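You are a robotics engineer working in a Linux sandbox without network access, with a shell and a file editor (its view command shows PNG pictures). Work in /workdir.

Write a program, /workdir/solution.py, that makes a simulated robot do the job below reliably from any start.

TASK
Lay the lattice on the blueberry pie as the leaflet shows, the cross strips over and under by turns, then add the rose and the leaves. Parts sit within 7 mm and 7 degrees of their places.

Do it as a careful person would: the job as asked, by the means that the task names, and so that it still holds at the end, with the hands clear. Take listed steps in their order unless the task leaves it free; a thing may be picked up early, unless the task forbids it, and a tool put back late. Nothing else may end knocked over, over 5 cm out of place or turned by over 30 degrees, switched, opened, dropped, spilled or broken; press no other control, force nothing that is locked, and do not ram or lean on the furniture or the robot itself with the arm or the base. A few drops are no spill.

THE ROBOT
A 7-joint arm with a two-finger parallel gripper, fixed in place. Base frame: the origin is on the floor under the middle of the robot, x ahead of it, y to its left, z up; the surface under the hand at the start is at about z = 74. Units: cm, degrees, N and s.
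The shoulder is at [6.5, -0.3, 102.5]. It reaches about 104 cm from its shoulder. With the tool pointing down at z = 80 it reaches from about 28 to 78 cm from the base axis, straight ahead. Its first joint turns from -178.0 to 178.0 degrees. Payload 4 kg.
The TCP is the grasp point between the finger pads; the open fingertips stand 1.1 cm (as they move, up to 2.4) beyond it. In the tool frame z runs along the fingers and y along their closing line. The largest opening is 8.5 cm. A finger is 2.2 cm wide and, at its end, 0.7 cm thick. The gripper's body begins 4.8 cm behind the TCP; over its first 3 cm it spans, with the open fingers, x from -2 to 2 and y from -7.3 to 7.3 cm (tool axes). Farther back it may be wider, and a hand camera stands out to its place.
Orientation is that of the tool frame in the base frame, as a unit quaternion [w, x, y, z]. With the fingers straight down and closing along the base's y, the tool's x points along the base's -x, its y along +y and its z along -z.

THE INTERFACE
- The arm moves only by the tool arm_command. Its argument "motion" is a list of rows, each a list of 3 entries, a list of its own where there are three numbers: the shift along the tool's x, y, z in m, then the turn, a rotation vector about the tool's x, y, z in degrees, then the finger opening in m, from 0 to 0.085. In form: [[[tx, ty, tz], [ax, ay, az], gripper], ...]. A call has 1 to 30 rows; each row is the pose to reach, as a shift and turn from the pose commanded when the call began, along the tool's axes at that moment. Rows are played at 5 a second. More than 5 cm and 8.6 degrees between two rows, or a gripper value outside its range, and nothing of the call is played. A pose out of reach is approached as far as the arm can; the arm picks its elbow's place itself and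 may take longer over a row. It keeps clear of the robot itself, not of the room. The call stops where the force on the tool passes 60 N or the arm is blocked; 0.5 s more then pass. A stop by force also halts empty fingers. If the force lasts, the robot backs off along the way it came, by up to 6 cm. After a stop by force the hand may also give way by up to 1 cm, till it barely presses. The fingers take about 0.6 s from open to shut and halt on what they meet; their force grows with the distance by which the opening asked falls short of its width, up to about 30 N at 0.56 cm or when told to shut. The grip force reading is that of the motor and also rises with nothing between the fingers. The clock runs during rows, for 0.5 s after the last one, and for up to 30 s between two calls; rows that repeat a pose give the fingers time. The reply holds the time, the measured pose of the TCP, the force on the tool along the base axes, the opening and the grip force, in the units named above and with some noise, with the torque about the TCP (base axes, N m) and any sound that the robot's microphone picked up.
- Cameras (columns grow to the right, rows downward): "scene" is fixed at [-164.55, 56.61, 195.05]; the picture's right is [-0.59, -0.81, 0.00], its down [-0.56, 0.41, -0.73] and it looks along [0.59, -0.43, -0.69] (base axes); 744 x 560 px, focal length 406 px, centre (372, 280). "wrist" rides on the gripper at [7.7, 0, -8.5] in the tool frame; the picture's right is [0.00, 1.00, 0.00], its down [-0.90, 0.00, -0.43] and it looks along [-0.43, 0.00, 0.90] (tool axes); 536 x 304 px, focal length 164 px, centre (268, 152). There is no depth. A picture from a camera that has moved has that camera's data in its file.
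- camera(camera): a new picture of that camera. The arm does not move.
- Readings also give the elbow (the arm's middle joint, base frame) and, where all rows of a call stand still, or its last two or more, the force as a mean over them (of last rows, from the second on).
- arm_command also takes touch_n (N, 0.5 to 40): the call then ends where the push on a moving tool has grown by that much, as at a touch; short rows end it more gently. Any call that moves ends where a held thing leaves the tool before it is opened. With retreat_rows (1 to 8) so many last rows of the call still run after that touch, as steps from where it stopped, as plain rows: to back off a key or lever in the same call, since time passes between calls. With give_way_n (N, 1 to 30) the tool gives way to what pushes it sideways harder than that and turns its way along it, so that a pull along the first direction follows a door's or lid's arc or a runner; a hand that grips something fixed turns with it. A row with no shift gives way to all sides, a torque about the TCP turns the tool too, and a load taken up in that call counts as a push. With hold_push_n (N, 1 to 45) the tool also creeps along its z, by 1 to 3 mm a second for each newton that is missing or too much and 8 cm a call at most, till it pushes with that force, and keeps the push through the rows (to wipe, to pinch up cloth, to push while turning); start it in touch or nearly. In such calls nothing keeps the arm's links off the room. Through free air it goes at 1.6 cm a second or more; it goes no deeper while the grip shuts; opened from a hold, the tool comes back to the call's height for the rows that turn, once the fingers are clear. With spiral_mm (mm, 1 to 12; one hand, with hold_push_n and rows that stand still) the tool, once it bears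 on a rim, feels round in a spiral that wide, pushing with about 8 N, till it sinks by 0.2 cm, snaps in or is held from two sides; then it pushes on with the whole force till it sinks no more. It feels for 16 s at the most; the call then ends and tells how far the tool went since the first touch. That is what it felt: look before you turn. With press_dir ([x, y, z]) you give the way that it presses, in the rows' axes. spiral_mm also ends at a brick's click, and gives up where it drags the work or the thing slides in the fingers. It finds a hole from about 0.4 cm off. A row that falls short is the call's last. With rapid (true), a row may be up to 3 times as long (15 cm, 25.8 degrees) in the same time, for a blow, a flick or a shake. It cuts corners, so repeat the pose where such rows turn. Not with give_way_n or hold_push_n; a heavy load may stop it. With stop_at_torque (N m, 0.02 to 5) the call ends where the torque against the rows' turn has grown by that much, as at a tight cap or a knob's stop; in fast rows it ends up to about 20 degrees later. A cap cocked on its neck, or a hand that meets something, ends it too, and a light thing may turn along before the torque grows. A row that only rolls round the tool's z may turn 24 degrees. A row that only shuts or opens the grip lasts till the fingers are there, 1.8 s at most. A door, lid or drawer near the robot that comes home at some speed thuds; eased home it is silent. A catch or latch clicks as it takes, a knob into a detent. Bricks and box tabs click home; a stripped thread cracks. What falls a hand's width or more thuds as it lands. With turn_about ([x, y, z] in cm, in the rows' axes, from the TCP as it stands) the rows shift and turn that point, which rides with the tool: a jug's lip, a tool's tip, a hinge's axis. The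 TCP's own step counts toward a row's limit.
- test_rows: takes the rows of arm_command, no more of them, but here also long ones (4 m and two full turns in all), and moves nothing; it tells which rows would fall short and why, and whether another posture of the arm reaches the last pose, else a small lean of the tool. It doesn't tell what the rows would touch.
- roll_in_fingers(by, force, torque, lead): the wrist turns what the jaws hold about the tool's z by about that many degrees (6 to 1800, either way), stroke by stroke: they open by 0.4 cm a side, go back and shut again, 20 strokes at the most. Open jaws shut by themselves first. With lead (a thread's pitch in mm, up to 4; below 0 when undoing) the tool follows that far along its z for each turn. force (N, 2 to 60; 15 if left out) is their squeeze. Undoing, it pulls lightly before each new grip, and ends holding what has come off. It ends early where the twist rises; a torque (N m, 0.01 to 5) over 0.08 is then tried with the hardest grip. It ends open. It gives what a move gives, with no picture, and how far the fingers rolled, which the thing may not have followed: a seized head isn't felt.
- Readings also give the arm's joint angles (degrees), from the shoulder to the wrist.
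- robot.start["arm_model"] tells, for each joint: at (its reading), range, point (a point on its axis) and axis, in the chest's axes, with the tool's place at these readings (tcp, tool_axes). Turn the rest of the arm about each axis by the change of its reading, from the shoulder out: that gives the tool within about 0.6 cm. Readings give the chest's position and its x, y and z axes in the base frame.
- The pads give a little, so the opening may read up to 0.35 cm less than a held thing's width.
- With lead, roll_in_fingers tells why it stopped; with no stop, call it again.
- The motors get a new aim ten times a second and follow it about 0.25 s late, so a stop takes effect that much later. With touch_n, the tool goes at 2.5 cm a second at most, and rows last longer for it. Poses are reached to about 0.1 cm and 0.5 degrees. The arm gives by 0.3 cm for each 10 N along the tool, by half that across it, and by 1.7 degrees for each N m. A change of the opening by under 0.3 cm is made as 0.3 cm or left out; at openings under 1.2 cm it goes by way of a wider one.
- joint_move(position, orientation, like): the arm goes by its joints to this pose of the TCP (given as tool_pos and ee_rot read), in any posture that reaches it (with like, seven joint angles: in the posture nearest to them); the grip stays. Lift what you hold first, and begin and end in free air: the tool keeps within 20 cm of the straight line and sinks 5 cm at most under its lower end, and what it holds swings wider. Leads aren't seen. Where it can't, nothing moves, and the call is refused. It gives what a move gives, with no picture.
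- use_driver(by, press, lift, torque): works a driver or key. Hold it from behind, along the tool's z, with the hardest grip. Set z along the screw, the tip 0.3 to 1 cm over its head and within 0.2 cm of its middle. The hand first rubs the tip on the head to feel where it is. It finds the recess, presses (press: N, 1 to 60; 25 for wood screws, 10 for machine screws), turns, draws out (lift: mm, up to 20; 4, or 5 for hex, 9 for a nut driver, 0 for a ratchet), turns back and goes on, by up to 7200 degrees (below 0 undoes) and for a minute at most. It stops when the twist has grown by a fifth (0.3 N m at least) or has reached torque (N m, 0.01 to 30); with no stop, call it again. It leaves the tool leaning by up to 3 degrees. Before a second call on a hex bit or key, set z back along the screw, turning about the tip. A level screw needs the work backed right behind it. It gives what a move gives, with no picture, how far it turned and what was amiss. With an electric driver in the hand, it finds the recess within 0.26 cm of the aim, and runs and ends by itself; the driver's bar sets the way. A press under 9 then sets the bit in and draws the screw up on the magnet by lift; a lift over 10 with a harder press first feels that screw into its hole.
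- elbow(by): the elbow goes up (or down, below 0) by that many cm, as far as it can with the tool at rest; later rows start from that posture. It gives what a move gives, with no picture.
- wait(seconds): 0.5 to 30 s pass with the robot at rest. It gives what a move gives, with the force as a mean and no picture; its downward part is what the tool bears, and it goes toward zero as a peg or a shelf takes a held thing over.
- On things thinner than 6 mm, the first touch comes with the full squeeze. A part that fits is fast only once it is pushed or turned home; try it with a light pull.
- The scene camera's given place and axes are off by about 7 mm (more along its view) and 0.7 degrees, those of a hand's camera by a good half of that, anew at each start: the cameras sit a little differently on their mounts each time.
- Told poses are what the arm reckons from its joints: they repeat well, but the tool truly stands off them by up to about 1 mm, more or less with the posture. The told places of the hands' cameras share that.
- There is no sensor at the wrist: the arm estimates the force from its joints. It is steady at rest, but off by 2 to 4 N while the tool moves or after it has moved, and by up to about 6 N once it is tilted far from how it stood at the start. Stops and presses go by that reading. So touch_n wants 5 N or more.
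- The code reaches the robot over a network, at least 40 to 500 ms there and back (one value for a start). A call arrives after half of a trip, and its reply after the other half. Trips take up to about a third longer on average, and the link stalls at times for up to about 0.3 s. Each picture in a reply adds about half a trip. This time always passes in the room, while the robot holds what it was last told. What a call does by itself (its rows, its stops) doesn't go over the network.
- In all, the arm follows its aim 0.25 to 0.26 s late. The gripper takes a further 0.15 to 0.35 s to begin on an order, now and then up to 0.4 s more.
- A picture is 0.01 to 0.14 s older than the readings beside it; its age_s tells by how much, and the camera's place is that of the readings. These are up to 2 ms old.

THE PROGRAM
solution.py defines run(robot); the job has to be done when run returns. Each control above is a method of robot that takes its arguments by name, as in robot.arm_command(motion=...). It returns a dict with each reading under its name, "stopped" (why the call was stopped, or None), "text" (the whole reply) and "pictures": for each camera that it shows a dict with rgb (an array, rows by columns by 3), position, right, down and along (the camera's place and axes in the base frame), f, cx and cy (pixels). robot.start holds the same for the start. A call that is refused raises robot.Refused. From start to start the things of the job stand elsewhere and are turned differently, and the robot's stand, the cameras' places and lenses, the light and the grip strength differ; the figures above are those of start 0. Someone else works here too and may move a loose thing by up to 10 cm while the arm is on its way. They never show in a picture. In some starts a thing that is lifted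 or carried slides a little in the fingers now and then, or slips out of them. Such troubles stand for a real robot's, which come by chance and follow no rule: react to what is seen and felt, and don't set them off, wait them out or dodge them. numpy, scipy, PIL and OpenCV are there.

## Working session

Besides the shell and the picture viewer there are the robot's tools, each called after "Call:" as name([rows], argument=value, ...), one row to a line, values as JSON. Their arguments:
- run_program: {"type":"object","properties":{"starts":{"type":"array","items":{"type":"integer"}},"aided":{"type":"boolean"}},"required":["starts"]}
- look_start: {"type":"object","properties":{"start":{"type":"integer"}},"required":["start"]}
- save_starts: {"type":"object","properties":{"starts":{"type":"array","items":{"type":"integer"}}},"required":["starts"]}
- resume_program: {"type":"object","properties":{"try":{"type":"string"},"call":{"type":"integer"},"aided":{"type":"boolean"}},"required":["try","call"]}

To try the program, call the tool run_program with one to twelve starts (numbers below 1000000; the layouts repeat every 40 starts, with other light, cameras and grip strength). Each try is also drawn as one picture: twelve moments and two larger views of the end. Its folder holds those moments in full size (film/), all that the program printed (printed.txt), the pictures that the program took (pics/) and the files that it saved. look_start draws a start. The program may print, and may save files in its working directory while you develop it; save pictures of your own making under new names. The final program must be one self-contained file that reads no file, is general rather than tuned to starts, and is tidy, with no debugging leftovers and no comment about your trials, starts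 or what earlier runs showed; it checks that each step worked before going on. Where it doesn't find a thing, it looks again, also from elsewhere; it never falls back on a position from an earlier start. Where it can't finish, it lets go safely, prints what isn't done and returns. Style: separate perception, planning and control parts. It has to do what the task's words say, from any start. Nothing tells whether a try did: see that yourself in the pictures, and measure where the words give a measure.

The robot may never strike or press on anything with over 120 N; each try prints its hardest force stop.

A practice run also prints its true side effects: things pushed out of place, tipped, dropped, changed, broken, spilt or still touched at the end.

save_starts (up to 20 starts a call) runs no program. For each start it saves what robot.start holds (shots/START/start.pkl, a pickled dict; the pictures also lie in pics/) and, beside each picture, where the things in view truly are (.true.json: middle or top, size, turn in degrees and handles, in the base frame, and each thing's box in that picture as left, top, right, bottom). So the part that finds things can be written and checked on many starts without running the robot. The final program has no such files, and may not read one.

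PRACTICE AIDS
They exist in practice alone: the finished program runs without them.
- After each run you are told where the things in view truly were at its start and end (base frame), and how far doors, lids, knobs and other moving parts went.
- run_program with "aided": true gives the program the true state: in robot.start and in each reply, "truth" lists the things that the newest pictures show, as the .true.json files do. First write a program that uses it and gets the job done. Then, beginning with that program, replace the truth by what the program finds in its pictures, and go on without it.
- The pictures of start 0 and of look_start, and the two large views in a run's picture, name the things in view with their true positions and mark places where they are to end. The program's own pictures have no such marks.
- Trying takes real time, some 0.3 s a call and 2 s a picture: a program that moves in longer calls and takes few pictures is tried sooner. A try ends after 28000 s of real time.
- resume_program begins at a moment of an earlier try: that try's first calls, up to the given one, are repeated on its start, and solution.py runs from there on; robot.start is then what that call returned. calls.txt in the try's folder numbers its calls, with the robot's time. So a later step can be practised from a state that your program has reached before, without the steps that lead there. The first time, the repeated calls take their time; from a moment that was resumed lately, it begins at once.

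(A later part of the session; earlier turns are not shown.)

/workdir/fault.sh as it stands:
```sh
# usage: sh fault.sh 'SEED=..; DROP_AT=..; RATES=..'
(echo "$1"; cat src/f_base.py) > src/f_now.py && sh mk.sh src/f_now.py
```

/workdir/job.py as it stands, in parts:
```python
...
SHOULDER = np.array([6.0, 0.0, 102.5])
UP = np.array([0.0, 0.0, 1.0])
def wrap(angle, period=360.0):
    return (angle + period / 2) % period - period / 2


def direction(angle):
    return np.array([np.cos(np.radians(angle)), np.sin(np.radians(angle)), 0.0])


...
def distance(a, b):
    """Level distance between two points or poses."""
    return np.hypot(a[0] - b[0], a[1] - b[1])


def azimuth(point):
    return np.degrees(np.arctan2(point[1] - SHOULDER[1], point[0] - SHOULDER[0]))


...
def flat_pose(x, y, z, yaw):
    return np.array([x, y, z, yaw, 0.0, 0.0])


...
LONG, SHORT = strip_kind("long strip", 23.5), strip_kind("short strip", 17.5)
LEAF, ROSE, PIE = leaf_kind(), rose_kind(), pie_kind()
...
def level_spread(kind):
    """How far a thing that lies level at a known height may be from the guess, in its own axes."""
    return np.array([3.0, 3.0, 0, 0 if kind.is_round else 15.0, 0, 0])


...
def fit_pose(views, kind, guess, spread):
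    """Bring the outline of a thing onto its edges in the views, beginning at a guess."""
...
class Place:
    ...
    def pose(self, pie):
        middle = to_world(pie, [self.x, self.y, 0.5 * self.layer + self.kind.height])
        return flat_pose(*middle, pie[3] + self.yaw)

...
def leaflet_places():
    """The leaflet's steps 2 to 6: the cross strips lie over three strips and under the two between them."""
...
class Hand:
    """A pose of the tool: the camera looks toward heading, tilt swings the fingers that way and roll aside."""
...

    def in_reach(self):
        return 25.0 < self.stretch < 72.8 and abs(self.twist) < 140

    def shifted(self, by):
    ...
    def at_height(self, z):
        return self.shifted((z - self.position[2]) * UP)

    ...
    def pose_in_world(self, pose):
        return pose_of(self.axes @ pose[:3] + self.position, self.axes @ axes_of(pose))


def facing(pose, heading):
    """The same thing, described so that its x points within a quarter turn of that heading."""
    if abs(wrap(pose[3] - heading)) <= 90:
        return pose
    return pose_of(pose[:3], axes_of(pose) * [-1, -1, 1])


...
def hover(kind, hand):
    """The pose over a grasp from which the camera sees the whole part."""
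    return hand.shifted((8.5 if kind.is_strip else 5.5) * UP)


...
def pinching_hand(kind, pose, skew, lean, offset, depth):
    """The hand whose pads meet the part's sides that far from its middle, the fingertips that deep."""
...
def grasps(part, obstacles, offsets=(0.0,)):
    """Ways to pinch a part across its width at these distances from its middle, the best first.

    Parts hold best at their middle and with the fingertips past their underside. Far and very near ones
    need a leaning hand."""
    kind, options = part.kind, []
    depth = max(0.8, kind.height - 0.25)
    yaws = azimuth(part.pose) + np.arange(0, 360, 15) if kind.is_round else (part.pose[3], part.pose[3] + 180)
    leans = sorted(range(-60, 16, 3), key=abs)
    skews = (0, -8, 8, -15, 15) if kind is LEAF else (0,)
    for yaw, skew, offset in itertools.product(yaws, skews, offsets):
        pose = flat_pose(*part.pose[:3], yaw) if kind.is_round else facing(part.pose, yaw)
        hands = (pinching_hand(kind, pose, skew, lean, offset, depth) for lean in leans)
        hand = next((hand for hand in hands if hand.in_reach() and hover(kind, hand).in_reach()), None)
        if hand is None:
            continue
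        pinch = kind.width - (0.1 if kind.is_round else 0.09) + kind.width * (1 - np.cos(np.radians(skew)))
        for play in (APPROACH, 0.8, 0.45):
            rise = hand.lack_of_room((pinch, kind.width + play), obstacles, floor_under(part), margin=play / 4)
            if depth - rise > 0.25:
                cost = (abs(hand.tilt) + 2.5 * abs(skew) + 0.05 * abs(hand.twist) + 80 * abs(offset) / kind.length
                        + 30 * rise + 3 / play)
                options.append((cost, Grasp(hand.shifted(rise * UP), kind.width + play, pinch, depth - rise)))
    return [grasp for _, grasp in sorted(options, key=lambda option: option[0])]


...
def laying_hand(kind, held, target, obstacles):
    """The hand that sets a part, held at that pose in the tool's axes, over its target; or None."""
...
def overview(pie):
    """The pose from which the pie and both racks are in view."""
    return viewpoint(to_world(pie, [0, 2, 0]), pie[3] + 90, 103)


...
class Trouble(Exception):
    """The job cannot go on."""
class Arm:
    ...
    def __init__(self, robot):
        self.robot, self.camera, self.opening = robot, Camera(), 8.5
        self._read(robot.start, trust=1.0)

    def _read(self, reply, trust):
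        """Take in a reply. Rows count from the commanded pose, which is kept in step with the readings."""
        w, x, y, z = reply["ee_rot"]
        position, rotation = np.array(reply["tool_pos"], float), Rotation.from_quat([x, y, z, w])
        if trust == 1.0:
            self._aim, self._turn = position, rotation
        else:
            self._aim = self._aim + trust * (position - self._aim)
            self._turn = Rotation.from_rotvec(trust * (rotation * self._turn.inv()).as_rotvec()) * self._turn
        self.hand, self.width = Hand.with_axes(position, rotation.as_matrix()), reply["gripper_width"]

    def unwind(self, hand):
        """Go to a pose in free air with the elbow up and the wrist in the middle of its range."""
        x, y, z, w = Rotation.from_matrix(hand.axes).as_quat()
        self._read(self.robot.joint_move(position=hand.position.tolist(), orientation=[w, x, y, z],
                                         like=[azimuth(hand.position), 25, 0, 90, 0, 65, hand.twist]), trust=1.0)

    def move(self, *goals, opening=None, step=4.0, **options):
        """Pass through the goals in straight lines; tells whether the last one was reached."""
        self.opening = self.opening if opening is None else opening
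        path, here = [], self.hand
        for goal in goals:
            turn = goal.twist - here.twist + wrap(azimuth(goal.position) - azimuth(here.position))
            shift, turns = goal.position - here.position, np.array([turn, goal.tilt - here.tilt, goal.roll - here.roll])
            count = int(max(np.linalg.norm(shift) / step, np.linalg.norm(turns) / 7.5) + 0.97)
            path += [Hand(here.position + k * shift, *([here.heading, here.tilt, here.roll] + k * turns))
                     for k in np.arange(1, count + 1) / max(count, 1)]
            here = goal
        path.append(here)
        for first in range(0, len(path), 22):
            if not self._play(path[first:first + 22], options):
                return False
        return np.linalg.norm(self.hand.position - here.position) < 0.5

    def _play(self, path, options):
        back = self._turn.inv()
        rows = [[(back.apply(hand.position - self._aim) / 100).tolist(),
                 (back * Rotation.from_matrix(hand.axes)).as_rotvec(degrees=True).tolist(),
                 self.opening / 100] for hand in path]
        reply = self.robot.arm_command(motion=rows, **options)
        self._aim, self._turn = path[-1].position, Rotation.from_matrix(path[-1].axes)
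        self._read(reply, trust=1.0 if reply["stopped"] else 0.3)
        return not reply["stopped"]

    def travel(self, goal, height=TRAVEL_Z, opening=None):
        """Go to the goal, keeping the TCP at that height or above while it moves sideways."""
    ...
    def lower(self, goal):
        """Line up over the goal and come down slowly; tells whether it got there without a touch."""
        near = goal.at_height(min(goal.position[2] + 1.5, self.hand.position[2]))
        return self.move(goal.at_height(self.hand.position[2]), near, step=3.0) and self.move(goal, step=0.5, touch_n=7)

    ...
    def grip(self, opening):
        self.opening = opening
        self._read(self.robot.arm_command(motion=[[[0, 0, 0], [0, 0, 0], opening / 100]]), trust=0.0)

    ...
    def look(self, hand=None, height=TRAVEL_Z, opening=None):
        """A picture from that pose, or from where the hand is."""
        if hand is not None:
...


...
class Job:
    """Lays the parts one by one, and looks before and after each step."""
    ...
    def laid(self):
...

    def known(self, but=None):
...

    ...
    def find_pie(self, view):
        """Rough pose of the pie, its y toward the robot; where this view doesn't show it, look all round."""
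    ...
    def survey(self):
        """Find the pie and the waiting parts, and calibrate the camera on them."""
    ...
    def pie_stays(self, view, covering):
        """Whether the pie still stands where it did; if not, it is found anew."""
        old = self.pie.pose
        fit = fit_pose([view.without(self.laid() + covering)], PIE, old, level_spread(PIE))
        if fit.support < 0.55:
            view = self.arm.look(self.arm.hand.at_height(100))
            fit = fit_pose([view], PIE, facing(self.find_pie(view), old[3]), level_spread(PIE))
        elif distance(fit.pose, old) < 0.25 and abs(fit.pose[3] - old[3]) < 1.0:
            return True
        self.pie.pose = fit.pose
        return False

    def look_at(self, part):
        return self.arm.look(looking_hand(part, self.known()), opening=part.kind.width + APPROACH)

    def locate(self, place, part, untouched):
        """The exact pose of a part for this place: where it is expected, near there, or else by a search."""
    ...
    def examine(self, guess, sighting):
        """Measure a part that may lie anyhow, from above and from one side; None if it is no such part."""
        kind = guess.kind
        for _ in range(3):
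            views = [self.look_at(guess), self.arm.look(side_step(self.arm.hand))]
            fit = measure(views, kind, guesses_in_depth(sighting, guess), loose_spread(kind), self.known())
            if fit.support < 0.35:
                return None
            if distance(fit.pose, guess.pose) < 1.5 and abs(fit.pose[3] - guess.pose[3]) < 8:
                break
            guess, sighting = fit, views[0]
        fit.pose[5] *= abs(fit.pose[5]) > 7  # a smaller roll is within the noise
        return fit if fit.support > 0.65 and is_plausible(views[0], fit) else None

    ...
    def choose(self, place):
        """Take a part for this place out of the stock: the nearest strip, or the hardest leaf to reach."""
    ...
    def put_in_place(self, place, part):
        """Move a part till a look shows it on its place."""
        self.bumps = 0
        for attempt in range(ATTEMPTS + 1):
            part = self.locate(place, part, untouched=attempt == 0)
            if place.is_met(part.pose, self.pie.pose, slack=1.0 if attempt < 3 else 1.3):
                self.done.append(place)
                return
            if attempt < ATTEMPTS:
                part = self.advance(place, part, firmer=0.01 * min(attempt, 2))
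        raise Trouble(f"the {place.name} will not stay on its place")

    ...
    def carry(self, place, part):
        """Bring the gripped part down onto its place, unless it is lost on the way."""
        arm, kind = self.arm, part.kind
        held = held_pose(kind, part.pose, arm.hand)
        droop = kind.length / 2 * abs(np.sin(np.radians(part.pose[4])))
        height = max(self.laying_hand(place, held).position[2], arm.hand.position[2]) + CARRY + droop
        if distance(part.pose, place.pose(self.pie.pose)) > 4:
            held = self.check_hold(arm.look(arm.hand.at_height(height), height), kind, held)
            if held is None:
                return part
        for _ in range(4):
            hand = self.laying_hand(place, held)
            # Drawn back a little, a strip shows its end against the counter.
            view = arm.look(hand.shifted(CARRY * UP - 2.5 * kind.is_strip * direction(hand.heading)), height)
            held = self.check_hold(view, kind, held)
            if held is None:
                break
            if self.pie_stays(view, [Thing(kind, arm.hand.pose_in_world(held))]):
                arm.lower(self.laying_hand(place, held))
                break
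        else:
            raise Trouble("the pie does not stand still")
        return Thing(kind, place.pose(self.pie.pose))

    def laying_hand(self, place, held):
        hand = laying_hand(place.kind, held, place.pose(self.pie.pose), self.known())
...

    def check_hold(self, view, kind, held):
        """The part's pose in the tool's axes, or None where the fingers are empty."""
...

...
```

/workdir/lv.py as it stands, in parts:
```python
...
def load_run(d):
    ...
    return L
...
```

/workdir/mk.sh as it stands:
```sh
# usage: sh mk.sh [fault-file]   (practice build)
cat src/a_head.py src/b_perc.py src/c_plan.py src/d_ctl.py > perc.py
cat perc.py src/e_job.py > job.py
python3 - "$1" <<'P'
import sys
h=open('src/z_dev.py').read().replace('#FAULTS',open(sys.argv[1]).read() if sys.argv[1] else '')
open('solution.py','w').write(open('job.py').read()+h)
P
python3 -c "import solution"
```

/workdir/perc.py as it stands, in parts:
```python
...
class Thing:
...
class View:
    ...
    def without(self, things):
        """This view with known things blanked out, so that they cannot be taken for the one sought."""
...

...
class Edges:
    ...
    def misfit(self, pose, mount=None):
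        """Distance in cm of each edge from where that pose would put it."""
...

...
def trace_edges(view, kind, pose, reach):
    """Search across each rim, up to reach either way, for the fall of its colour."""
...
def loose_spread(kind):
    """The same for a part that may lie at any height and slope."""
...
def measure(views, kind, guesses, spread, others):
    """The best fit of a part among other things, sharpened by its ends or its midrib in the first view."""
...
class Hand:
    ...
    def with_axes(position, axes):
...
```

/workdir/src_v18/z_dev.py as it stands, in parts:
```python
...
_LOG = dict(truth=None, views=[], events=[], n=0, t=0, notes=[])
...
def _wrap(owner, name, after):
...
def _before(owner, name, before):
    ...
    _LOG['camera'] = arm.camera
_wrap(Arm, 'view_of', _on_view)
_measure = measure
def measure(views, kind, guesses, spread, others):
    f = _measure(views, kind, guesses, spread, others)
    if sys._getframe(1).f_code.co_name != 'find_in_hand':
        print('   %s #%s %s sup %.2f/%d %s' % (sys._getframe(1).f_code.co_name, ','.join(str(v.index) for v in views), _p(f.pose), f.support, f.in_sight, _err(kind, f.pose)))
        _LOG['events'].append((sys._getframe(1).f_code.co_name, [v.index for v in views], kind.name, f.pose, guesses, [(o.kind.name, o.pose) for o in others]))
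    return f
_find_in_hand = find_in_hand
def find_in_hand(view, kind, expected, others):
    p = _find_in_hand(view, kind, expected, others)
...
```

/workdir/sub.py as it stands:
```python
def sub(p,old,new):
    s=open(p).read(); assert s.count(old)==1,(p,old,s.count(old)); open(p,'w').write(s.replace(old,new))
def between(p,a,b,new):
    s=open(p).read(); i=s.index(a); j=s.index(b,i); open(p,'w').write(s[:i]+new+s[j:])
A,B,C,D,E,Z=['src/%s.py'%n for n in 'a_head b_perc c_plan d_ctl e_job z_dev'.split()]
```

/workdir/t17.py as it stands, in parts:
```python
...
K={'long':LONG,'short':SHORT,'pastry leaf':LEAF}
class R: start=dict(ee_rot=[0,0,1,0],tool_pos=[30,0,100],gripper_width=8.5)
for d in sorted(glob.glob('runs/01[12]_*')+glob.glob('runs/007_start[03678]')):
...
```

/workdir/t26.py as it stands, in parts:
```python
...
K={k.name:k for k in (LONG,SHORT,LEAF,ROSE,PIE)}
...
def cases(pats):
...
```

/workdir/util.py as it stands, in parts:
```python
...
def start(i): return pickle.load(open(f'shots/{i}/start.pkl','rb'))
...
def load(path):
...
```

```bash
cd /workdir && cat job.py > solution.py && cat >> solution.py <<'E'

def run(robot):
    import contextlib
    with open('log.txt','w') as f, contextlib.redirect_stdout(f):
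        job=Job(robot); arm=job.arm; job.survey()
        place=[p for p in leaflet_places() if p.kind is ROSE][0]
        part=job.choose(place)
        def rd(n=3):
            r=[robot.wait(seconds=0.5) for _ in range(n)]
            return np.mean([x['grasp_force'] for x in r]),np.mean([x['gripper_width'] for x in r])
        for turn in (0,7.5,15,22.5,30,37.5,45):
            part=job.locate(place,part,True)
            g=grasps(part,job.known())[0]
            hand=pinching_hand(ROSE,flat_pose(*part.pose[:3],g.hand.heading+turn),0,g.hand.tilt,0,g.depth)
            arm.grip(4.6); arm.lower(hand); out=[]
            for p in (2.96,2.93,2.90,2.88):
                arm.grip(p); out.append('%.2f: f%.2f w%.3f'%(p,*rd())); arm.grip(3.9)
            t=[t for t in robot.camera(camera='wrist')['truth'] if 'rose' in t['name']]
            print('turn %4.1f rel %5.1f'%(turn,wrap(hand.heading-t[0]['yaw']) if t else 999),' | '.join(out))
        print(t)
        arm.travel(Hand(np.array([55.,10,100]),190.))
        def row(dx,n=1):
            r=robot.arm_command(motion=[[[dx*(k+1)/100,0,0],[0,0,0],0.04] for k in range(n)]); print(dx,n,r['tool_pos'],r['ee_rot'],r['stopped'],r['text'][:160].replace('\n',' / '))
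        row(4,10); row(0); row(-4); row(-4); row(-4,4)
E
```

```text
(no output)
```

Call:
run_program(starts=[55,42], aided=true)

```text
start 55: the program ran to its end; ended at 286 s after 196 calls; force stops 0; side effects: none; picture: runs/021_start55/film.png
truly, at the start (base frame, cm): short frozen strip middle [60.9, 16.3, 75.2], turned 45.0 degrees; long frozen strip middle [53.9, 23.4, 75.2], turned 45.0 degrees; short frozen strip middle [57.4, 19.9, 75.2], turned 45.0 degrees; short frozen strip middle [-1.6, 72.0, 75.2], turned 49.0 degrees; long frozen strip middle [50.4, 27.0, 75.2], turned 45.0 degrees; long frozen strip middle [46.8, 30.5, 75.2], turned 45.0 degrees; long frozen strip middle [5.9, 65.4, 75.2], turned 49.0 degrees; short frozen strip middle [2.1, 68.7, 75.2], turned 49.0 degrees; long frozen strip middle [9.7, 62.1, 75.2], turned 49.0 degrees; long frozen strip middle [13.4, 58.8, 75.2], turned 49.0 degrees; pastry leaf middle [11.4, 82.9, 75.2], turned -41.0 degrees; pastry leaf middle [17.0, 78.0, 75.2], turned -41.0 degrees; pastry leaf middle [22.5, 73.1, 75.2], turned -41.0 degrees; pastry leaf middle [60.6, 40.5, 75.2], turned -45.0 degrees; pastry leaf middle [65.8, 35.2, 75.2], turned -45.0 degrees; pastry leaf middle [71.0, 30.0, 75.2], turned -45.0 degrees
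truly, at the end (base frame, cm): short frozen strip middle [60.9, 16.3, 75.2], turned 45.0 degrees; long frozen strip middle [53.9, 23.4, 75.2], turned 45.0 degrees; short frozen strip middle [57.4, 19.9, 75.2], turned 45.0 degrees; short frozen strip middle [-1.6, 72.0, 75.2], turned 49.0 degrees; long frozen strip middle [50.4, 27.0, 75.2], turned 45.0 degrees; long frozen strip middle [46.8, 30.5, 75.2], turned 45.0 degrees; long frozen strip middle [5.9, 65.4, 75.2], turned 49.0 degrees; short frozen strip middle [2.1, 68.7, 75.2], turned 49.0 degrees; long frozen strip middle [9.7, 62.1, 75.2], turned 49.0 degrees; long frozen strip middle [13.4, 58.8, 75.2], turned 49.0 degrees; pastry leaf middle [60.6, 40.5, 75.2], turned -45.0 degrees; pastry leaf middle [65.8, 35.2, 75.2], turned -45.0 degrees; pastry leaf middle [71.0, 30.0, 75.2], turned -45.0 degrees; pastry rose middle [25.7, 30.2, 74.7], turned -18.0 degrees; pink macaron middle [57.1, 3.3, 76.5], turned -45.0 degrees; brown macaron middle [61.1, 7.2, 76.5], turned -45.0 degrees

start 42: the program ran to its end; ended at 287 s after 196 calls; force stops 0; side effects: none; picture: runs/021_start42/film.png
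truly, at the start (base frame, cm): short frozen strip middle [44.4, -35.1, 75.2], turned 3.0 degrees; long frozen strip middle [43.9, -25.1, 75.2], turned 3.0 degrees; short frozen strip middle [44.2, -30.1, 75.2], turned 3.0 degrees; short frozen strip middle [41.4, 46.6, 75.2], turned 1.0 degrees; long frozen strip middle [43.7, -20.1, 75.2], turned 3.0 degrees; long frozen strip middle [43.5, -15.1, 75.2], turned 3.0 degrees; long frozen strip middle [41.6, 36.6, 75.2], turned 1.0 degrees; short frozen strip middle [41.5, 41.6, 75.2], turned 1.0 degrees; long frozen strip middle [41.7, 31.6, 75.2], turned 1.0 degrees; long frozen strip middle [41.8, 26.6, 75.2], turned 1.0 degrees; pastry leaf middle [58.3, 44.3, 75.2], turned -89.0 degrees; pastry leaf middle [58.4, 37.0, 75.2], turned -89.0 degrees; pastry leaf middle [58.6, 29.6, 75.2], turned -89.0 degrees; pastry leaf middle [60.4, -16.9, 75.2], turned -87.0 degrees; pastry leaf middle [60.7, -24.3, 75.2], turned -87.0 degrees; pastry leaf middle [61.1, -31.7, 75.2], turned -87.0 degrees
truly, at the end (base frame, cm): short frozen strip middle [44.4, -35.1, 75.2], turned 3.0 degrees; long frozen strip middle [43.9, -25.1, 75.2], turned 3.0 degrees; short frozen strip middle [44.2, -30.1, 75.2], turned 3.0 degrees; short frozen strip middle [41.4, 46.6, 75.2], turned 1.0 degrees; long frozen strip middle [43.7, -20.1, 75.2], turned 3.0 degrees; long frozen strip middle [43.5, -15.1, 75.2], turned 3.0 degrees; long frozen strip middle [41.6, 36.6, 75.2], turned 1.0 degrees; short frozen strip middle [41.5, 41.6, 75.2], turned 1.0 degrees; long frozen strip middle [41.7, 31.6, 75.2], turned 1.0 degrees; long frozen strip middle [41.8, 26.6, 75.2], turned 1.0 degrees; pastry leaf middle [58.3, 44.3, 75.2], turned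 -89.0 degrees; pastry leaf middle [58.4, 37.0, 75.2], turned -89.0 degrees; pastry leaf middle [58.6, 29.6, 75.2], turned -89.0 degrees; pastry leaf middle [60.4, -16.9, 75.2], turned -87.0 degrees; pastry leaf middle [60.7, -24.3, 75.2], turned -87.0 degrees; pastry leaf middle [61.1, -31.7, 75.2], turned -87.0 degrees
```

```bash
cd /workdir && cat runs/021_start55/log.txt | cut -c1-330; cat runs/021_start42/log.txt | cut -c1-150 | head -7
```

```text
turn  0.0 rel -104.7 2.96: f0.60 w2.950 | 2.93: f0.27 w2.950 | 2.90: f1.13 w2.930 | 2.88: f0.90 w2.950
turn  7.5 rel -97.2 2.96: f0.20 w2.950 | 2.93: f0.10 w2.950 | 2.90: f0.70 w2.930 | 2.88: f0.73 w2.950
turn 15.0 rel -89.7 2.96: f0.50 w3.000 | 2.93: f0.27 w3.000 | 2.90: f0.17 w2.930 | 2.88: f0.47 w2.950
turn 22.5 rel -82.3 2.96: f0.13 w2.950 | 2.93: f0.07 w2.950 | 2.90: f0.63 w2.930 | 2.88: f0.90 w2.950
turn 30.0 rel -74.8 2.96: f0.40 w2.950 | 2.93: f0.03 w2.950 | 2.90: f0.87 w2.930 | 2.88: f0.50 w2.950
turn 37.5 rel -67.4 2.96: f0.30 w3.000 | 2.93: f0.37 w3.000 | 2.90: f0.70 w2.930 | 2.88: f0.50 w2.950
turn 45.0 rel -60.0 2.96: f0.07 w2.950 | 2.93: f0.03 w2.950 | 2.90: f0.80 w2.930 | 2.88: f1.10 w2.950
[{'name': 'pastry rose', 'centre': [25.7, 30.2, 74.7], 'size': [3.0, 3.0, 1.4], 'yaw': -18.0, 'tilt': 0, 'foot_top_z': [74.0, 75.4]}]
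4 10 [72.56, 13.09, 99.88] [-0.001, 0.996, 0.087, 0.0] None time_s: 280.5 / tool_pos: [72.56, 13.09, 99.88] / ee_rot: [-0.001, 0.996, 0.087, 0.0] / ft_force: [-0.2, -0.3, 0.4] / wrist_torque: [-0.06, 0.05, 0.1] / gripper_width: 3.
0 1 [72.56, 13.09, 99.93] [-0.001, 0.996, 0.087, 0.001] None time_s: 281.5 / tool_pos: [72.56, 13.09, 99.93] / ee_rot: [-0.001, 0.996, 0.087, 0.001] / ft_force: [0.2, -0.1, 0.4] / mean force: [-0.01, -0.1, 0.55] / wrist_torque: [-0
-4 1 [68.62, 12.38, 99.86] [-0.001, 0.996, 0.087, 0.0] None time_s: 283.3 / tool_pos: [68.62, 12.38, 99.86] / ee_rot: [-0.001, 0.996, 0.087, 0.0] / ft_force: [0.6, 0.0, 0.3] / wrist_torque: [0.15, 0.06, -0.02] / gripper_width: 3.9
-4 1 [64.67, 11.69, 99.94] [-0.001, 0.996, 0.087, 0.002] None time_s: 284.4 / tool_pos: [64.67, 11.69, 99.94] / ee_rot: [-0.001, 0.996, 0.087, 0.002] / ft_force: [0.0, 0.5, 0.9] / wrist_torque: [-0.07, -0.01, 0.07] / gripper_width: 
-4 4 [48.89, 8.91, 99.92] [-0.001, 0.996, 0.087, 0.002] None time_s: 286.1 / tool_pos: [48.89, 8.91, 99.92] / ee_rot: [-0.001, 0.996, 0.087, 0.002] / ft_force: [1.4, 0.4, 0.6] / wrist_torque: [-0.1, 0.34, 0.16] / gripper_width: 3.9
turn  0.0 rel -86.8 2.96: f0.37 w2.950 | 2.93: f0.57 w2.950 | 2.90: f0.63 w2.950 | 2.88: f0.87 w2.880
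turn  7.5 rel -78.4 2.96: f0.07 w2.990 | 2.93: f0.03 w2.990 | 2.90: f0.67 w2.920 | 2.88: f0.97 w2.920
turn 15.0 rel -72.1 2.96: f0.67 w2.950 | 2.93: f0.83 w2.950 | 2.90: f0.17 w2.880 | 2.88: f0.50 w2.920
turn 22.5 rel -63.8 2.96: f0.03 w2.990 | 2.93: f0.60 w2.920 | 2.90: f0.40 w2.920 | 2.88: f0.47 w2.950
turn 30.0 rel -56.4 2.96: f0.13 w2.950 | 2.93: f0.07 w2.950 | 2.90: f0.13 w2.950 | 2.88: f1.03 w2.880
turn 37.5 rel -49.1 2.96: f0.27 w2.990 | 2.93: f0.10 w2.990 | 2.90: f0.70 w2.920 | 2.88: f0.47 w2.920
turn 45.0 rel -41.7 2.96: f0.67 w2.950 | 2.93: f0.50 w2.950 | 2.90: f0.73 w2.880 | 2.88: f0.43 w2.880
```

```bash
cd /workdir && sh mk.sh && cat > t31.py <<'E'
from t26 import *
J=[];TT=[]
for d in sorted(glob.glob('runs/01[679]_*')+glob.glob('runs/020_*')):
    L=load_run(d[5:]); j=np.array(L['joints'])
    hs=[Hand.with_axes(v['pos'],v['axes']) for v in L['views'][1:]]
    tt=np.array([[h.twist,h.tilt] for h in hs])
    if d[5:8] in('016','017'): J.append(j); TT.append(tt)
    else: print(d[5:],'j3 %.0f..%.0f j5 %.0f..%.0f j6 %.0f..%.0f j7 %.0f..%.0f'%tuple(np.c_[j.min(0),j.max(0)][[2,4,5,6]].ravel()),'worst',tt[np.argmax(abs(tt[:,0])+1.5*abs(tt[:,1]))].round())
J=np.vstack(J);TT=np.vstack(TT); print(J.min(0),J.max(0))
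for lo,hi in((0,3),(3,10),(10,20),(20,30),(30,60)):
    m=(abs(TT[:,1])>=lo)&(abs(TT[:,1])<hi); print(lo,hi,m.sum(),abs(TT[m,0]).max().round())
E
python3 t31.py; cat > t32.py <<'E'
from t26 import *
for d,L,e,kind,(t,p,r,z) in cases(['019_*','020_*','018_*']):
    if kind is ROSE or t['tilt']==90: continue
    views=[L['V'](i) for i in e[1]]; others=[Thing(K[n],q) for n,q in e[5]]
    f=measure(views,kind,e[4],loose_spread(kind),others)
    if abs(f.pose[5])<5 and r<8: continue
    g=measure(views,kind,[f.pose*[1,1,1,1,1,0]],loose_spread(kind)*[1,1,1,1,1,0],others)
    def rms(f):
        m=[v.without([o for o in others if o.kind.colour==kind.colour]) for v in views]
        x=np.concatenate([(lambda e:e.misfit(f.pose)/e.noise)(trace_edges(v,kind,f.pose,.3)) for v in m]); return np.sqrt(np.mean(np.minimum(x*x,5)))
    print(d[:3],d[9:],e[1][0],kind.name[:2],'true p%.0f r%.0f'%(p,r),'| fit r%.1f sup%.2f/%d rms %.2f'%(f.pose[5],f.support,f.in_sight,rms(f)),'| flat sup%.2f/%d rms %.2f'%(g.support,g.in_sight,rms(g)))
E
python3 t32.py
```

```text
019_start0 j3 -52..26 j5 -11..26 j6 23..88 j7 -110..83 worst [ 79. -33.]
019_start16 j3 -63..24 j5 -2..41 j6 16..87 j7 -110..75 worst [-101.  -12.]
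019_start18 j3 -56..22 j5 -5..33 j6 16..90 j7 -107..71 worst [-100.  -12.]
019_start19 j3 -60..0 j5 -2..40 j6 21..87 j7 -121..64 worst [-103.  -12.]
019_start3 j3 -67..14 j5 -0..40 j6 12..94 j7 -120..70 worst [-107.  -12.]
019_start6 j3 -56..15 j5 -11..36 j6 6..81 j7 -110..78 worst [-96. -12.]
019_start7 j3 -39..21 j5 -1..14 j6 45..76 j7 -105..68 worst [-104.  -12.]
019_start9 j3 -59..24 j5 -6..34 j6 13..91 j7 -120..68 worst [-115.  -12.]
020_start41 j3 -44..42 j5 -19..16 j6 29..87 j7 -105..98 worst [ 78. -39.]
020_start42 j3 -61..10 j5 -5..36 j6 12..84 j7 -113..67 worst [-100.  -12.]
020_start44 j3 -40..30 j5 -15..24 j6 21..91 j7 -96..99 worst [ 89. -24.]
020_start45 j3 -39..107 j5 -13..125 j6 -109..105 j7 -175..68 worst [-104.  -12.]
020_start48 j3 -60..20 j5 -5..34 j6 8..86 j7 -122..59 worst [-115.  -12.]
020_start55 j3 -66..25 j5 -6..33 j6 21..89 j7 -117..82 worst [ 79. -42.]
[ -56.1    6.   -67.8    9.7  -22.6    6.4 -120.9] [ 97.   87.4  41.3 143.1  40.8  94.   94.3]
0 3 1611 89.0
3 10 61 89.0
10 20 124 116.0
20 30 27 90.0
30 60 15 79.0
018 0 26 lo true p6 r12 | fit r1.7 sup0.99/245 rms 0.51 | flat sup1.00/243 rms 0.49
018 0 30 lo true p5 r10 | fit r6.4 sup0.99/258 rms 0.45 | flat sup0.99/262 rms 0.50
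018 0 80 le true p2 r25 | fit r-5.2 sup1.00/112 rms 0.57 | flat sup1.00/112 rms 0.55
018 0 84 le true p2 r27 | fit r-13.3 sup1.00/112 rms 0.49 | flat sup1.00/112 rms 0.61
018 16 14 sh true p0 r14 | fit r15.4 sup1.00/142 rms 0.41 | flat sup0.99/139 rms 0.52
018 16 31 lo true p0 r0 | fit r-5.5 sup0.99/200 rms 0.57 | flat sup0.99/171 rms 0.55
018 16 43 lo true p8 r10 | fit r-6.4 sup1.00/283 rms 0.56 | flat sup1.00/283 rms 0.63
018 16 45 lo true p8 r10 | fit r-7.6 sup1.00/276 rms 0.53 | flat sup1.00/227 rms 0.50
018 16 49 lo true p8 r10 | fit r-9.0 sup1.00/278 rms 0.60 | flat sup1.00/230 rms 0.57
018 16 53 lo true p8 r9 | fit r-8.4 sup1.00/279 rms 0.60 | flat sup1.00/232 rms 0.54
018 16 57 lo true p17 r21 | fit r-9.3 sup0.99/288 rms 0.81 | flat sup0.97/245 rms 0.78
018 16 61 lo true p17 r20 | fit r-9.4 sup1.00/287 rms 0.66 | flat sup0.98/250 rms 0.71
018 16 65 lo true p16 r21 | fit r-9.3 sup1.00/288 rms 0.65 | flat sup0.99/257 rms 0.72
018 18 32 lo true p12 r20 | fit r10.7 sup1.00/157 rms 0.53 | flat sup0.99/178 rms 0.70
018 18 34 lo true p12 r20 | fit r2.9 sup1.00/196 rms 0.85 | flat sup0.99/154 rms 0.82
018 19 24 sh true p0 r0 | fit r-6.5 sup1.00/168 rms 0.48 | flat sup1.00/121 rms 0.38
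018 19 33 lo true p22 r15 | fit r16.7 sup0.97/158 rms 0.61 | flat sup0.99/135 rms 0.55
018 19 35 lo true p22 r15 | fit r12.6 sup1.00/179 rms 0.66 | flat sup0.99/154 rms 0.49
018 19 39 lo true p20 r15 | fit r11.8 sup1.00/201 rms 0.52 | flat sup0.99/173 rms 0.50
018 19 43 lo true p19 r15 | fit r11.2 sup0.99/200 rms 0.46 | flat sup0.98/171 rms 0.49
018 19 46 lo true p19 r15 | fit r10.6 sup0.99/195 rms 0.53 | flat sup0.98/170 rms 0.49
018 19 49 lo true p19 r15 | fit r11.5 sup0.99/195 rms 0.53 | flat sup0.98/170 rms 0.48
018 19 53 lo true p16 r15 | fit r10.4 sup1.00/189 rms 0.42 | flat sup0.99/165 rms 0.44
018 19 57 lo true p21 r12 | fit r10.6 sup0.99/194 rms 0.55 | flat sup0.98/164 rms 0.45
018 19 61 lo true p21 r9 | fit r8.7 sup1.00/178 rms 0.60 | flat sup1.00/159 rms 0.42
018 19 64 lo true p21 r9 | fit r8.2 sup0.99/176 rms 0.55 | flat sup1.00/154 rms 0.38
018 3 46 sh true p0 r0 | fit r9.5 sup0.98/133 rms 0.73 | flat sup1.00/92 rms 0.44
018 6 72 le true p0 r0 | fit r6.2 sup1.00/112 rms 0.16 | flat sup1.00/112 rms 0.17
018 7 80 sh true p0 r14 | fit r-15.3 sup1.00/137 rms 0.38 | flat sup1.00/89 rms 0.46
018 7 84 sh true p0 r14 | fit r-13.8 sup1.00/133 rms 0.39 | flat sup1.00/90 rms 0.60
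018 7 88 sh true p0 r14 | fit r-15.9 sup1.00/139 rms 0.37 | flat sup1.00/91 rms 0.51
018 7 107 sh true p0 r0 | fit r8.0 sup0.95/200 rms 0.66 | flat sup0.96/153 rms 0.47
018 9 99 le true p9 r13 | fit r18.8 sup1.00/112 rms 0.40 | flat sup0.89/112 rms 1.16
019 0 16 sh true p0 r0 | fit r5.5 sup1.00/251 rms 0.50 | flat sup1.00/203 rms 0.43
019 0 20 sh true p0 r0 | fit r7.0 sup1.00/250 rms 0.48 | flat sup1.00/205 rms 0.37
019 0 37 lo true p2 r2 | fit r10.4 sup1.00/138 rms 0.77 | flat sup0.99/143 rms 0.68
019 0 95 le true p0 r0 | fit r6.5 sup1.00/112 rms 0.50 | flat sup1.00/112 rms 0.59
019 0 105 le true p0 r0 | fit r5.8 sup1.00/112 rms 0.34 | flat sup1.00/112 rms 0.30
019 16 46 lo true p8 r10 | fit r-5.7 sup1.00/284 rms 0.58 | flat sup1.00/283 rms 0.65
019 16 48 lo true p8 r10 | fit r-9.0 sup1.00/276 rms 0.61 | flat sup1.00/230 rms 0.59
019 16 62 sh true p5 r7 | fit r6.0 sup1.00/190 rms 0.59 | flat sup1.00/169 rms 0.59
019 16 72 sh true p25 r5 | fit r-9.7 sup0.82/153 rms 0.53 | flat sup1.00/166 rms 0.42
019 16 117 le true p0 r14 | fit r11.7 sup1.00/112 rms 0.64 | flat sup1.00/112 rms 0.78
019 18 32 lo true p14 r21 | fit r13.7 sup0.99/146 rms 0.50 | flat sup0.98/200 rms 0.67
019 18 34 lo true p14 r21 | fit r3.9 sup0.99/196 rms 0.82 | flat sup1.00/159 rms 0.70
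019 19 24 sh true p0 r0 | fit r-6.4 sup1.00/167 rms 0.46 | flat sup1.00/122 rms 0.36
019 19 34 lo true p21 r16 | fit r31.1 sup0.56/144 rms 0.93 | flat sup0.99/138 rms 0.57
019 19 36 lo true p21 r16 | fit r11.6 sup1.00/214 rms 0.44 | flat sup0.99/178 rms 0.45
019 19 56 sh true p26 r13 | fit r0.5 sup0.93/171 rms 0.46 | flat sup0.91/138 rms 0.45
019 19 58 sh true p26 r13 | fit r-7.0 sup0.91/137 rms 0.49 | flat sup0.91/138 rms 0.43
019 19 62 sh true p25 r25 | fit r-13.4 sup0.94/137 rms 0.50 | flat sup0.91/140 rms 0.71
019 3 86 le true p4 r7 | fit r6.4 sup1.00/112 rms 0.20 | flat sup1.00/112 rms 0.21
019 6 58 le true p0 r0 | fit r5.1 sup1.00/112 rms 0.20 | flat sup1.00/112 rms 0.19
019 6 72 le true p0 r0 | fit r6.1 sup1.00/112 rms 0.17 | flat sup1.00/112 rms 0.19
019 7 10 lo true p0 r28 | fit r17.8 sup0.99/288 rms 0.55 | flat sup0.95/265 rms 0.77
019 9 80 le true p8 r15 | fit r18.4 sup1.00/112 rms 0.35 | flat sup0.92/112 rms 1.10
019 9 88 le true p7 r26 | fit r-10.1 sup1.00/112 rms 0.55 | flat sup1.00/112 rms 0.51
019 9 96 le true p0 r25 | fit r20.4 sup1.00/112 rms 0.44 | flat sup1.00/112 rms 0.62
020 41 11 sh true p0 r0 | fit r-5.6 sup1.00/251 rms 0.57 | flat sup1.00/205 rms 0.47
020 41 94 le true p0 r0 | fit r-6.7 sup1.00/112 rms 0.47 | flat sup1.00/112 rms 0.53
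020 42 15 sh true p0 r0 | fit r6.2 sup1.00/248 rms 0.61 | flat sup1.00/245 rms 0.66
020 42 89 le true p0 r0 | fit r5.2 sup1.00/112 rms 0.51 | flat sup1.00/112 rms 0.55
020 44 27 lo true p0 r0 | fit r-5.1 sup1.00/166 rms 0.58 | flat sup1.00/132 rms 0.50
020 45 40 lo true p0 r0 | fit r12.3 sup0.74/167 rms 0.83 | flat sup0.69/145 rms 1.11
020 45 48 sh true p0 r0 | fit r-5.2 sup0.74/95 rms 0.57 | flat sup0.74/66 rms 0.57
020 48 29 lo true p0 r0 | fit r6.0 sup1.00/168 rms 0.80 | flat sup1.00/133 rms 0.74
020 55 97 le true p0 r0 | fit r-7.0 sup1.00/112 rms 0.42 | flat sup1.00/112 rms 0.50
```

```bash
cd /workdir && grep -n -B8 -A3 "PIE MOVED" runs/020_start45/log.txt | cut -c1-130; head -2 runs/020_start45/log.txt | cut -c1-200; grep -h "PIE MOVED\|^mount" runs/020_*/log.txt | cut -c1-100; python3 - <<'E'
from lv import *
L=load_run('020_start45')
ims=[np.clip(L['V'](i).rgb,0,255).astype(np.uint8) for i in (23,24)]
cv2.imwrite('v/p45.png',np.hstack(ims)[...,::-1])
E
```

```text
29-   locate #20 [51.54 20.22 79.30 180.11 0.00 0.00] sup 1.00/79 true -0.06 0.02 0.00 -0.1 t0
30-   DONE true -0.07 0.09 0.00 -0.0 t0
31-FAULT pie [2.86 -4.65 0.00]
32-== cross strip long strip 0 0.0 call 64 t 98.8
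33-   locate #21 [46.19 -10.87 75.50 178.44 0.00 0.00] sup 1.00/190 true -0.01 0.03 0.00 -0.4 t0
34-   grasp tilt -0 twist 14 stretch 41.3 depth 0.80 open 3.8 pinch 2.11
35-   hand #22 same | exp true -0.02 0.01 0.03 -0.4 t0 f0.5
36-   hand #23 same | exp true 0.02 0.00 0.04 -0.3 t0 f0.9
37:   PIE MOVED [51.48 11.53 78.80 50.31 0.00 0.00]
38-   hand #24 same | exp true 0.06 0.01 -0.00 -0.2 t0 f1.0
39-   locate #25 [51.45 11.52 79.80 50.30 0.00 0.00] sup 0.90/84 true -0.05 0.02 0.00 -0.3 t0
40-   DONE true -0.07 0.04 0.00 -0.3 t0
   spot #1 z75.5 [('lo', 45, 33, 0), ('lo', 45, 43, 0), ('lo', 45, 37, 0), ('sh', 46, -26, 177), ('lo', 46, -21, 177), ('lo', 46, -11, 177), ('sh', 46, -31, 177), ('sh', 45, 52, 0), ('sh', 45, 47, 0),
   spot #1 z75.5 [('le', 63, -29, 90), ('le', 63, -21, 90), ('le', 62, 35, 90), ('le', 63, -14, 90), ('le', 62, 42, 90), ('le', 62, 50, 90), ('ro', 35, 5, 0)]
mount [-0.18 0.26 -0.15 -0.49 -0.39 0.09] pie [31.83 48.08 78.80 134.84 0.00 0.00] stock shlololoshl
   PIE MOVED [31.81 48.10 78.80 134.53 0.00 0.00]
mount [-0.22 0.34 -1.11 -0.28 -0.24 0.10] pie [46.52 6.53 78.80 89.68 0.00 0.00] stock shshshshlolol
   PIE MOVED [46.64 6.61 78.80 89.65 0.00 0.00]
mount [-0.79 0.09 -0.40 -0.06 0.58 0.21] pie [38.88 40.97 78.80 135.05 0.00 0.00] stock lolololoshsh
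   PIE MOVED [38.88 40.97 78.80 135.05 0.00 0.00]
   PIE MOVED [38.81 40.86 78.80 135.25 0.00 0.00]
   PIE MOVED [38.86 41.05 78.80 135.08 0.00 0.00]
mount [0.07 -0.07 0.00 -0.50 -0.01 -0.19] pie [51.53 11.49 78.80 90.00 0.00 0.00] stock lololoshlolo
   PIE MOVED [51.48 11.53 78.80 50.31 0.00 0.00]
mount [-0.04 0.23 -0.17 0.01 -0.14 0.09] pie [46.48 16.46 78.80 90.33 0.00 0.00] stock loshloshloshs
   PIE MOVED [46.44 16.40 78.80 90.39 0.00 0.00]
mount [0.31 0.24 0.51 -0.08 -0.27 -0.35] pie [31.85 48.09 78.80 135.15 0.00 0.00] stock shloloshshlo
   PIE MOVED [31.89 48.15 78.80 134.94 0.00 0.00]
```

View /workdir/v/p45.png

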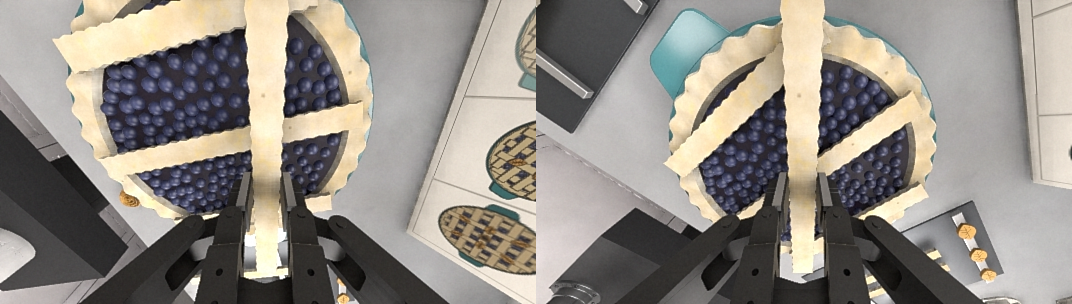

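```bash
cd /workdir && cat > /tmp/e5.py <<'E'
from sub import *
between(E,'''        old = self.pie.pose
''','''    def look_at''','''        old = self.pie.pose
        fit = fit_pose([view.without(self.laid() + covering)], PIE, old, level_spread(PIE))
        shift, turn = distance(fit.pose, old), abs(fit.pose[3] - old[3])
        if fit.support < 0.55 or shift > 0.8 or turn > 3:  # the crimps all look alike, so the handles must show
            view = self.arm.look(overview(old), height=95)
            fit = fit_pose([view], PIE, facing(self.find_pie(view), old[3]), level_spread(PIE))
        elif shift < 0.25 and turn < 1.0:
            return True
        self.pie.pose = fit.pose
        return False

''')
sub(E,'''        fit.pose[5] *= abs(fit.pose[5]) > 7  # a smaller roll is within the noise
''','''        fit.pose[5] *= abs(fit.pose[5]) > 8.5 and fit.support > 0.9  # any other roll is noise
''')
sub(E,'firmer=0.01 * min(attempt, 2))','firmer=0.02 if attempt else 0.0)')
sub(E,'''            part = self.locate(place, part, untouched''','''            self.arm.keep_posture()
            part = self.locate(place, part, untouched''')
between(E,'''            held = self.check_hold(view, kind, held)
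            if held is None:
                break''','''        return Thing(kind, place.pose(self.pie.pose))''','''            if self.pie_stays(view, [Thing(kind, arm.hand.pose_in_world(held))]):
                break
        else:
            raise Trouble("the pie does not stand still")
        held = self.check_hold(view, kind, held)
        if held is not None:
            arm.lower(self.laying_hand(place, held))
''')
sub(C,'''    def in_reach(self):
        return 25.0 < self.stretch < 72.8 and abs(self.twist) < 140
''','''    def at_arms_length(self):
        return 25.0 < self.stretch < 72.8

    def in_reach(self):
        return self.at_arms_length() and abs(self.twist) < 130
''')
sub(C,'''        hand = next((hand for hand in hands if hand.in_reach() and hover(kind, hand).in_reach()), None)
        if hand is None:''','''        hand = next((hand for hand in hands if hand.at_arms_length() and hover(kind, hand).at_arms_length()), None)
        if hand is None or not hand.in_reach():''')
between(D,'''        self._read(robot.start''','''    def unwind''','''        self._read(robot.start, trust=1.0)

    def _read(self, reply, trust):
        """Take in a reply; tells whether the hand is where it was sent.

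        Rows count from the commanded pose. That is drawn toward the readings by the share given as trust, and
        all the way where the hand fell short."""
        w, x, y, z = reply["ee_rot"]
        position, rotation = np.array(reply["tool_pos"], float), Rotation.from_quat([x, y, z, w])
        self.hand = Hand.with_axes(position, rotation.as_matrix())
        self.width, self.joints = reply["gripper_width"], reply["joint angles"]
        shift, turn = position - self._aim, (rotation * self._turn.inv()).as_rotvec(degrees=True)
        there = not reply.get("stopped") and np.linalg.norm(shift) < 0.5 and np.linalg.norm(turn) < 1.5
        share = trust if there else 1.0
        self._aim, self._turn = self._aim + share * shift, Rotation.from_rotvec(share * turn, degrees=True) * self._turn
        return there

''')
sub(D,'''        self._read(robot.start, trust=1.0)
''','''        self._aim, self._turn = np.zeros(3), Rotation.identity()
        self._read(robot.start, trust=1.0)
''')
sub(D,'''    def move(self''','''    def keep_posture(self):
        """Where the elbow or the forearm has swung far round, set it back in the free air near the robot."""
        if max(abs(self.joints[2]), abs(self.joints[4])) > 80:
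            bearing = azimuth(self.hand.position)
            free = Hand(SHOULDER + 32 * direction(bearing) + 5 * UP, bearing + 180)
            self.move(self.hand.at_height(98), replace(self.hand, position=free.position))
            self.unwind(free)

    def move(self''')
sub(D,'np.linalg.norm(turns) / 7.5)','np.abs(turns).sum() / 7.0)')
between(D,'''        for first in range''','''    def _play''','''        return all(self._play(path[first:first + 22], options) for first in range(0, len(path), 22))

''')
sub(D,'''        self._read(reply, trust=1.0 if reply["stopped"] else 0.3)
        return not reply["stopped"]''','''        return self._read(reply, trust=0.3)''')
sub(Z,'''_wrap(Arm, 'view_of', _on_view)
''','''_wrap(Arm, 'view_of', _on_view)
def _on_read(arm, reply, trust):
    if trust < 1:
        w, x, y, z = reply['ee_rot']
        d = (np.linalg.norm(reply['tool_pos'] - arm._aim), np.degrees((Rotation.from_quat([x, y, z, w]) * arm._turn.inv()).magnitude()))
        _LOG.setdefault('dev', []).append(d)
        if d[0] > .5 or d[1] > 1.5: print('   SHORT %.2f %.2f' % d); _LOG['notes'].append('short')
_before(Arm, '_read', _on_read)
_before(Arm, 'unwind', lambda a, h: _LOG['n'] and (print('   UNWIND', a.joints), _LOG['notes'].append('unwind')))
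''')
E
python3 /tmp/e5.py && sh mk.sh && awk 'length>120{print FILENAME": "FNR}' job.py; python3 t17.py 2>&1 | cut -c1-220 | head -3; python3 - <<'E'
import pickle
s=pickle.load(open('/workdir/shots/0/start.pkl','rb')); print(s.keys())
E
```

```text
Traceback (most recent call last):
  File "/workdir/t17.py", line 8, in <module>
    j=Job(R); j.pie=Thing(PIE,pie_of(d)); t0=time.time()
dict_keys(['stopped', 'text', 'time_s', 'tool_pos', 'ee_rot', 'ft_force', 'wrist_torque', 'gripper_width', 'grasp_force', 'joint angles', 'elbow', 'chest position', 'chest axes', 'pictures', 'arm_model'])
```

```bash
cd /workdir && sed -i 's/class R: start=dict(ee_rot=\[0,0,1,0\],tool_pos=\[30,0,100\],gripper_width=8.5)/class R: start={"ee_rot":[0,0,1,0],"tool_pos":[30,0,100],"gripper_width":8.5,"joint angles":[0]*7}/' t17.py && python3 t17.py 2>&1 | cut -c1-200 | head -6; sh fault.sh "SEED=5; DROP_AT=(0.1,0.95); RATES=dict(strip=dict(slide=.2,miss=.15,moved=.15,pie=.25),deco=dict(slide=.2,miss=.2,moved=.15,pie=.2))"
```

```text
0 1.7 sh t-2 s0 d0.80 dr0.37 re0.43 | ro t0 s0 d1.15 dr0.06 re1.15 | le t-33 s0 d0.80 dr0.37 re0.42 | le t-21 s0 d0.80 dr0.37 re0.42 | le t-5 s0 d0.80 dr0.37 re0.42
3 1.4 ro t0 s0 d1.15 dr0.06 re1.15
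6 1.4 ro t5 s0 d1.15 dr0.06 re1.15
7 1.5 ro t0 s0 d1.15 dr0.06 re1.15 | le t-18 s0 d0.80 dr0.37 re0.42 | le t-5 s0 d0.80 dr0.37 re0.42
8 1.5 ro t0 s0 d1.15 dr0.23 re1.15 | le t-9 s0 d0.80 dr0.37 re0.42
1 1.7 sh t-5 s0 d0.80 dr0.37 re0.43 | ro t0 s0 d1.15 dr0.23 re1.15 | le t-39 s0 d0.80 dr0.37 re0.42 | le t-27 s0 d0.80 dr0.37 re0.42 | le t-11 s0 d0.80 dr0.37 re0.42
```

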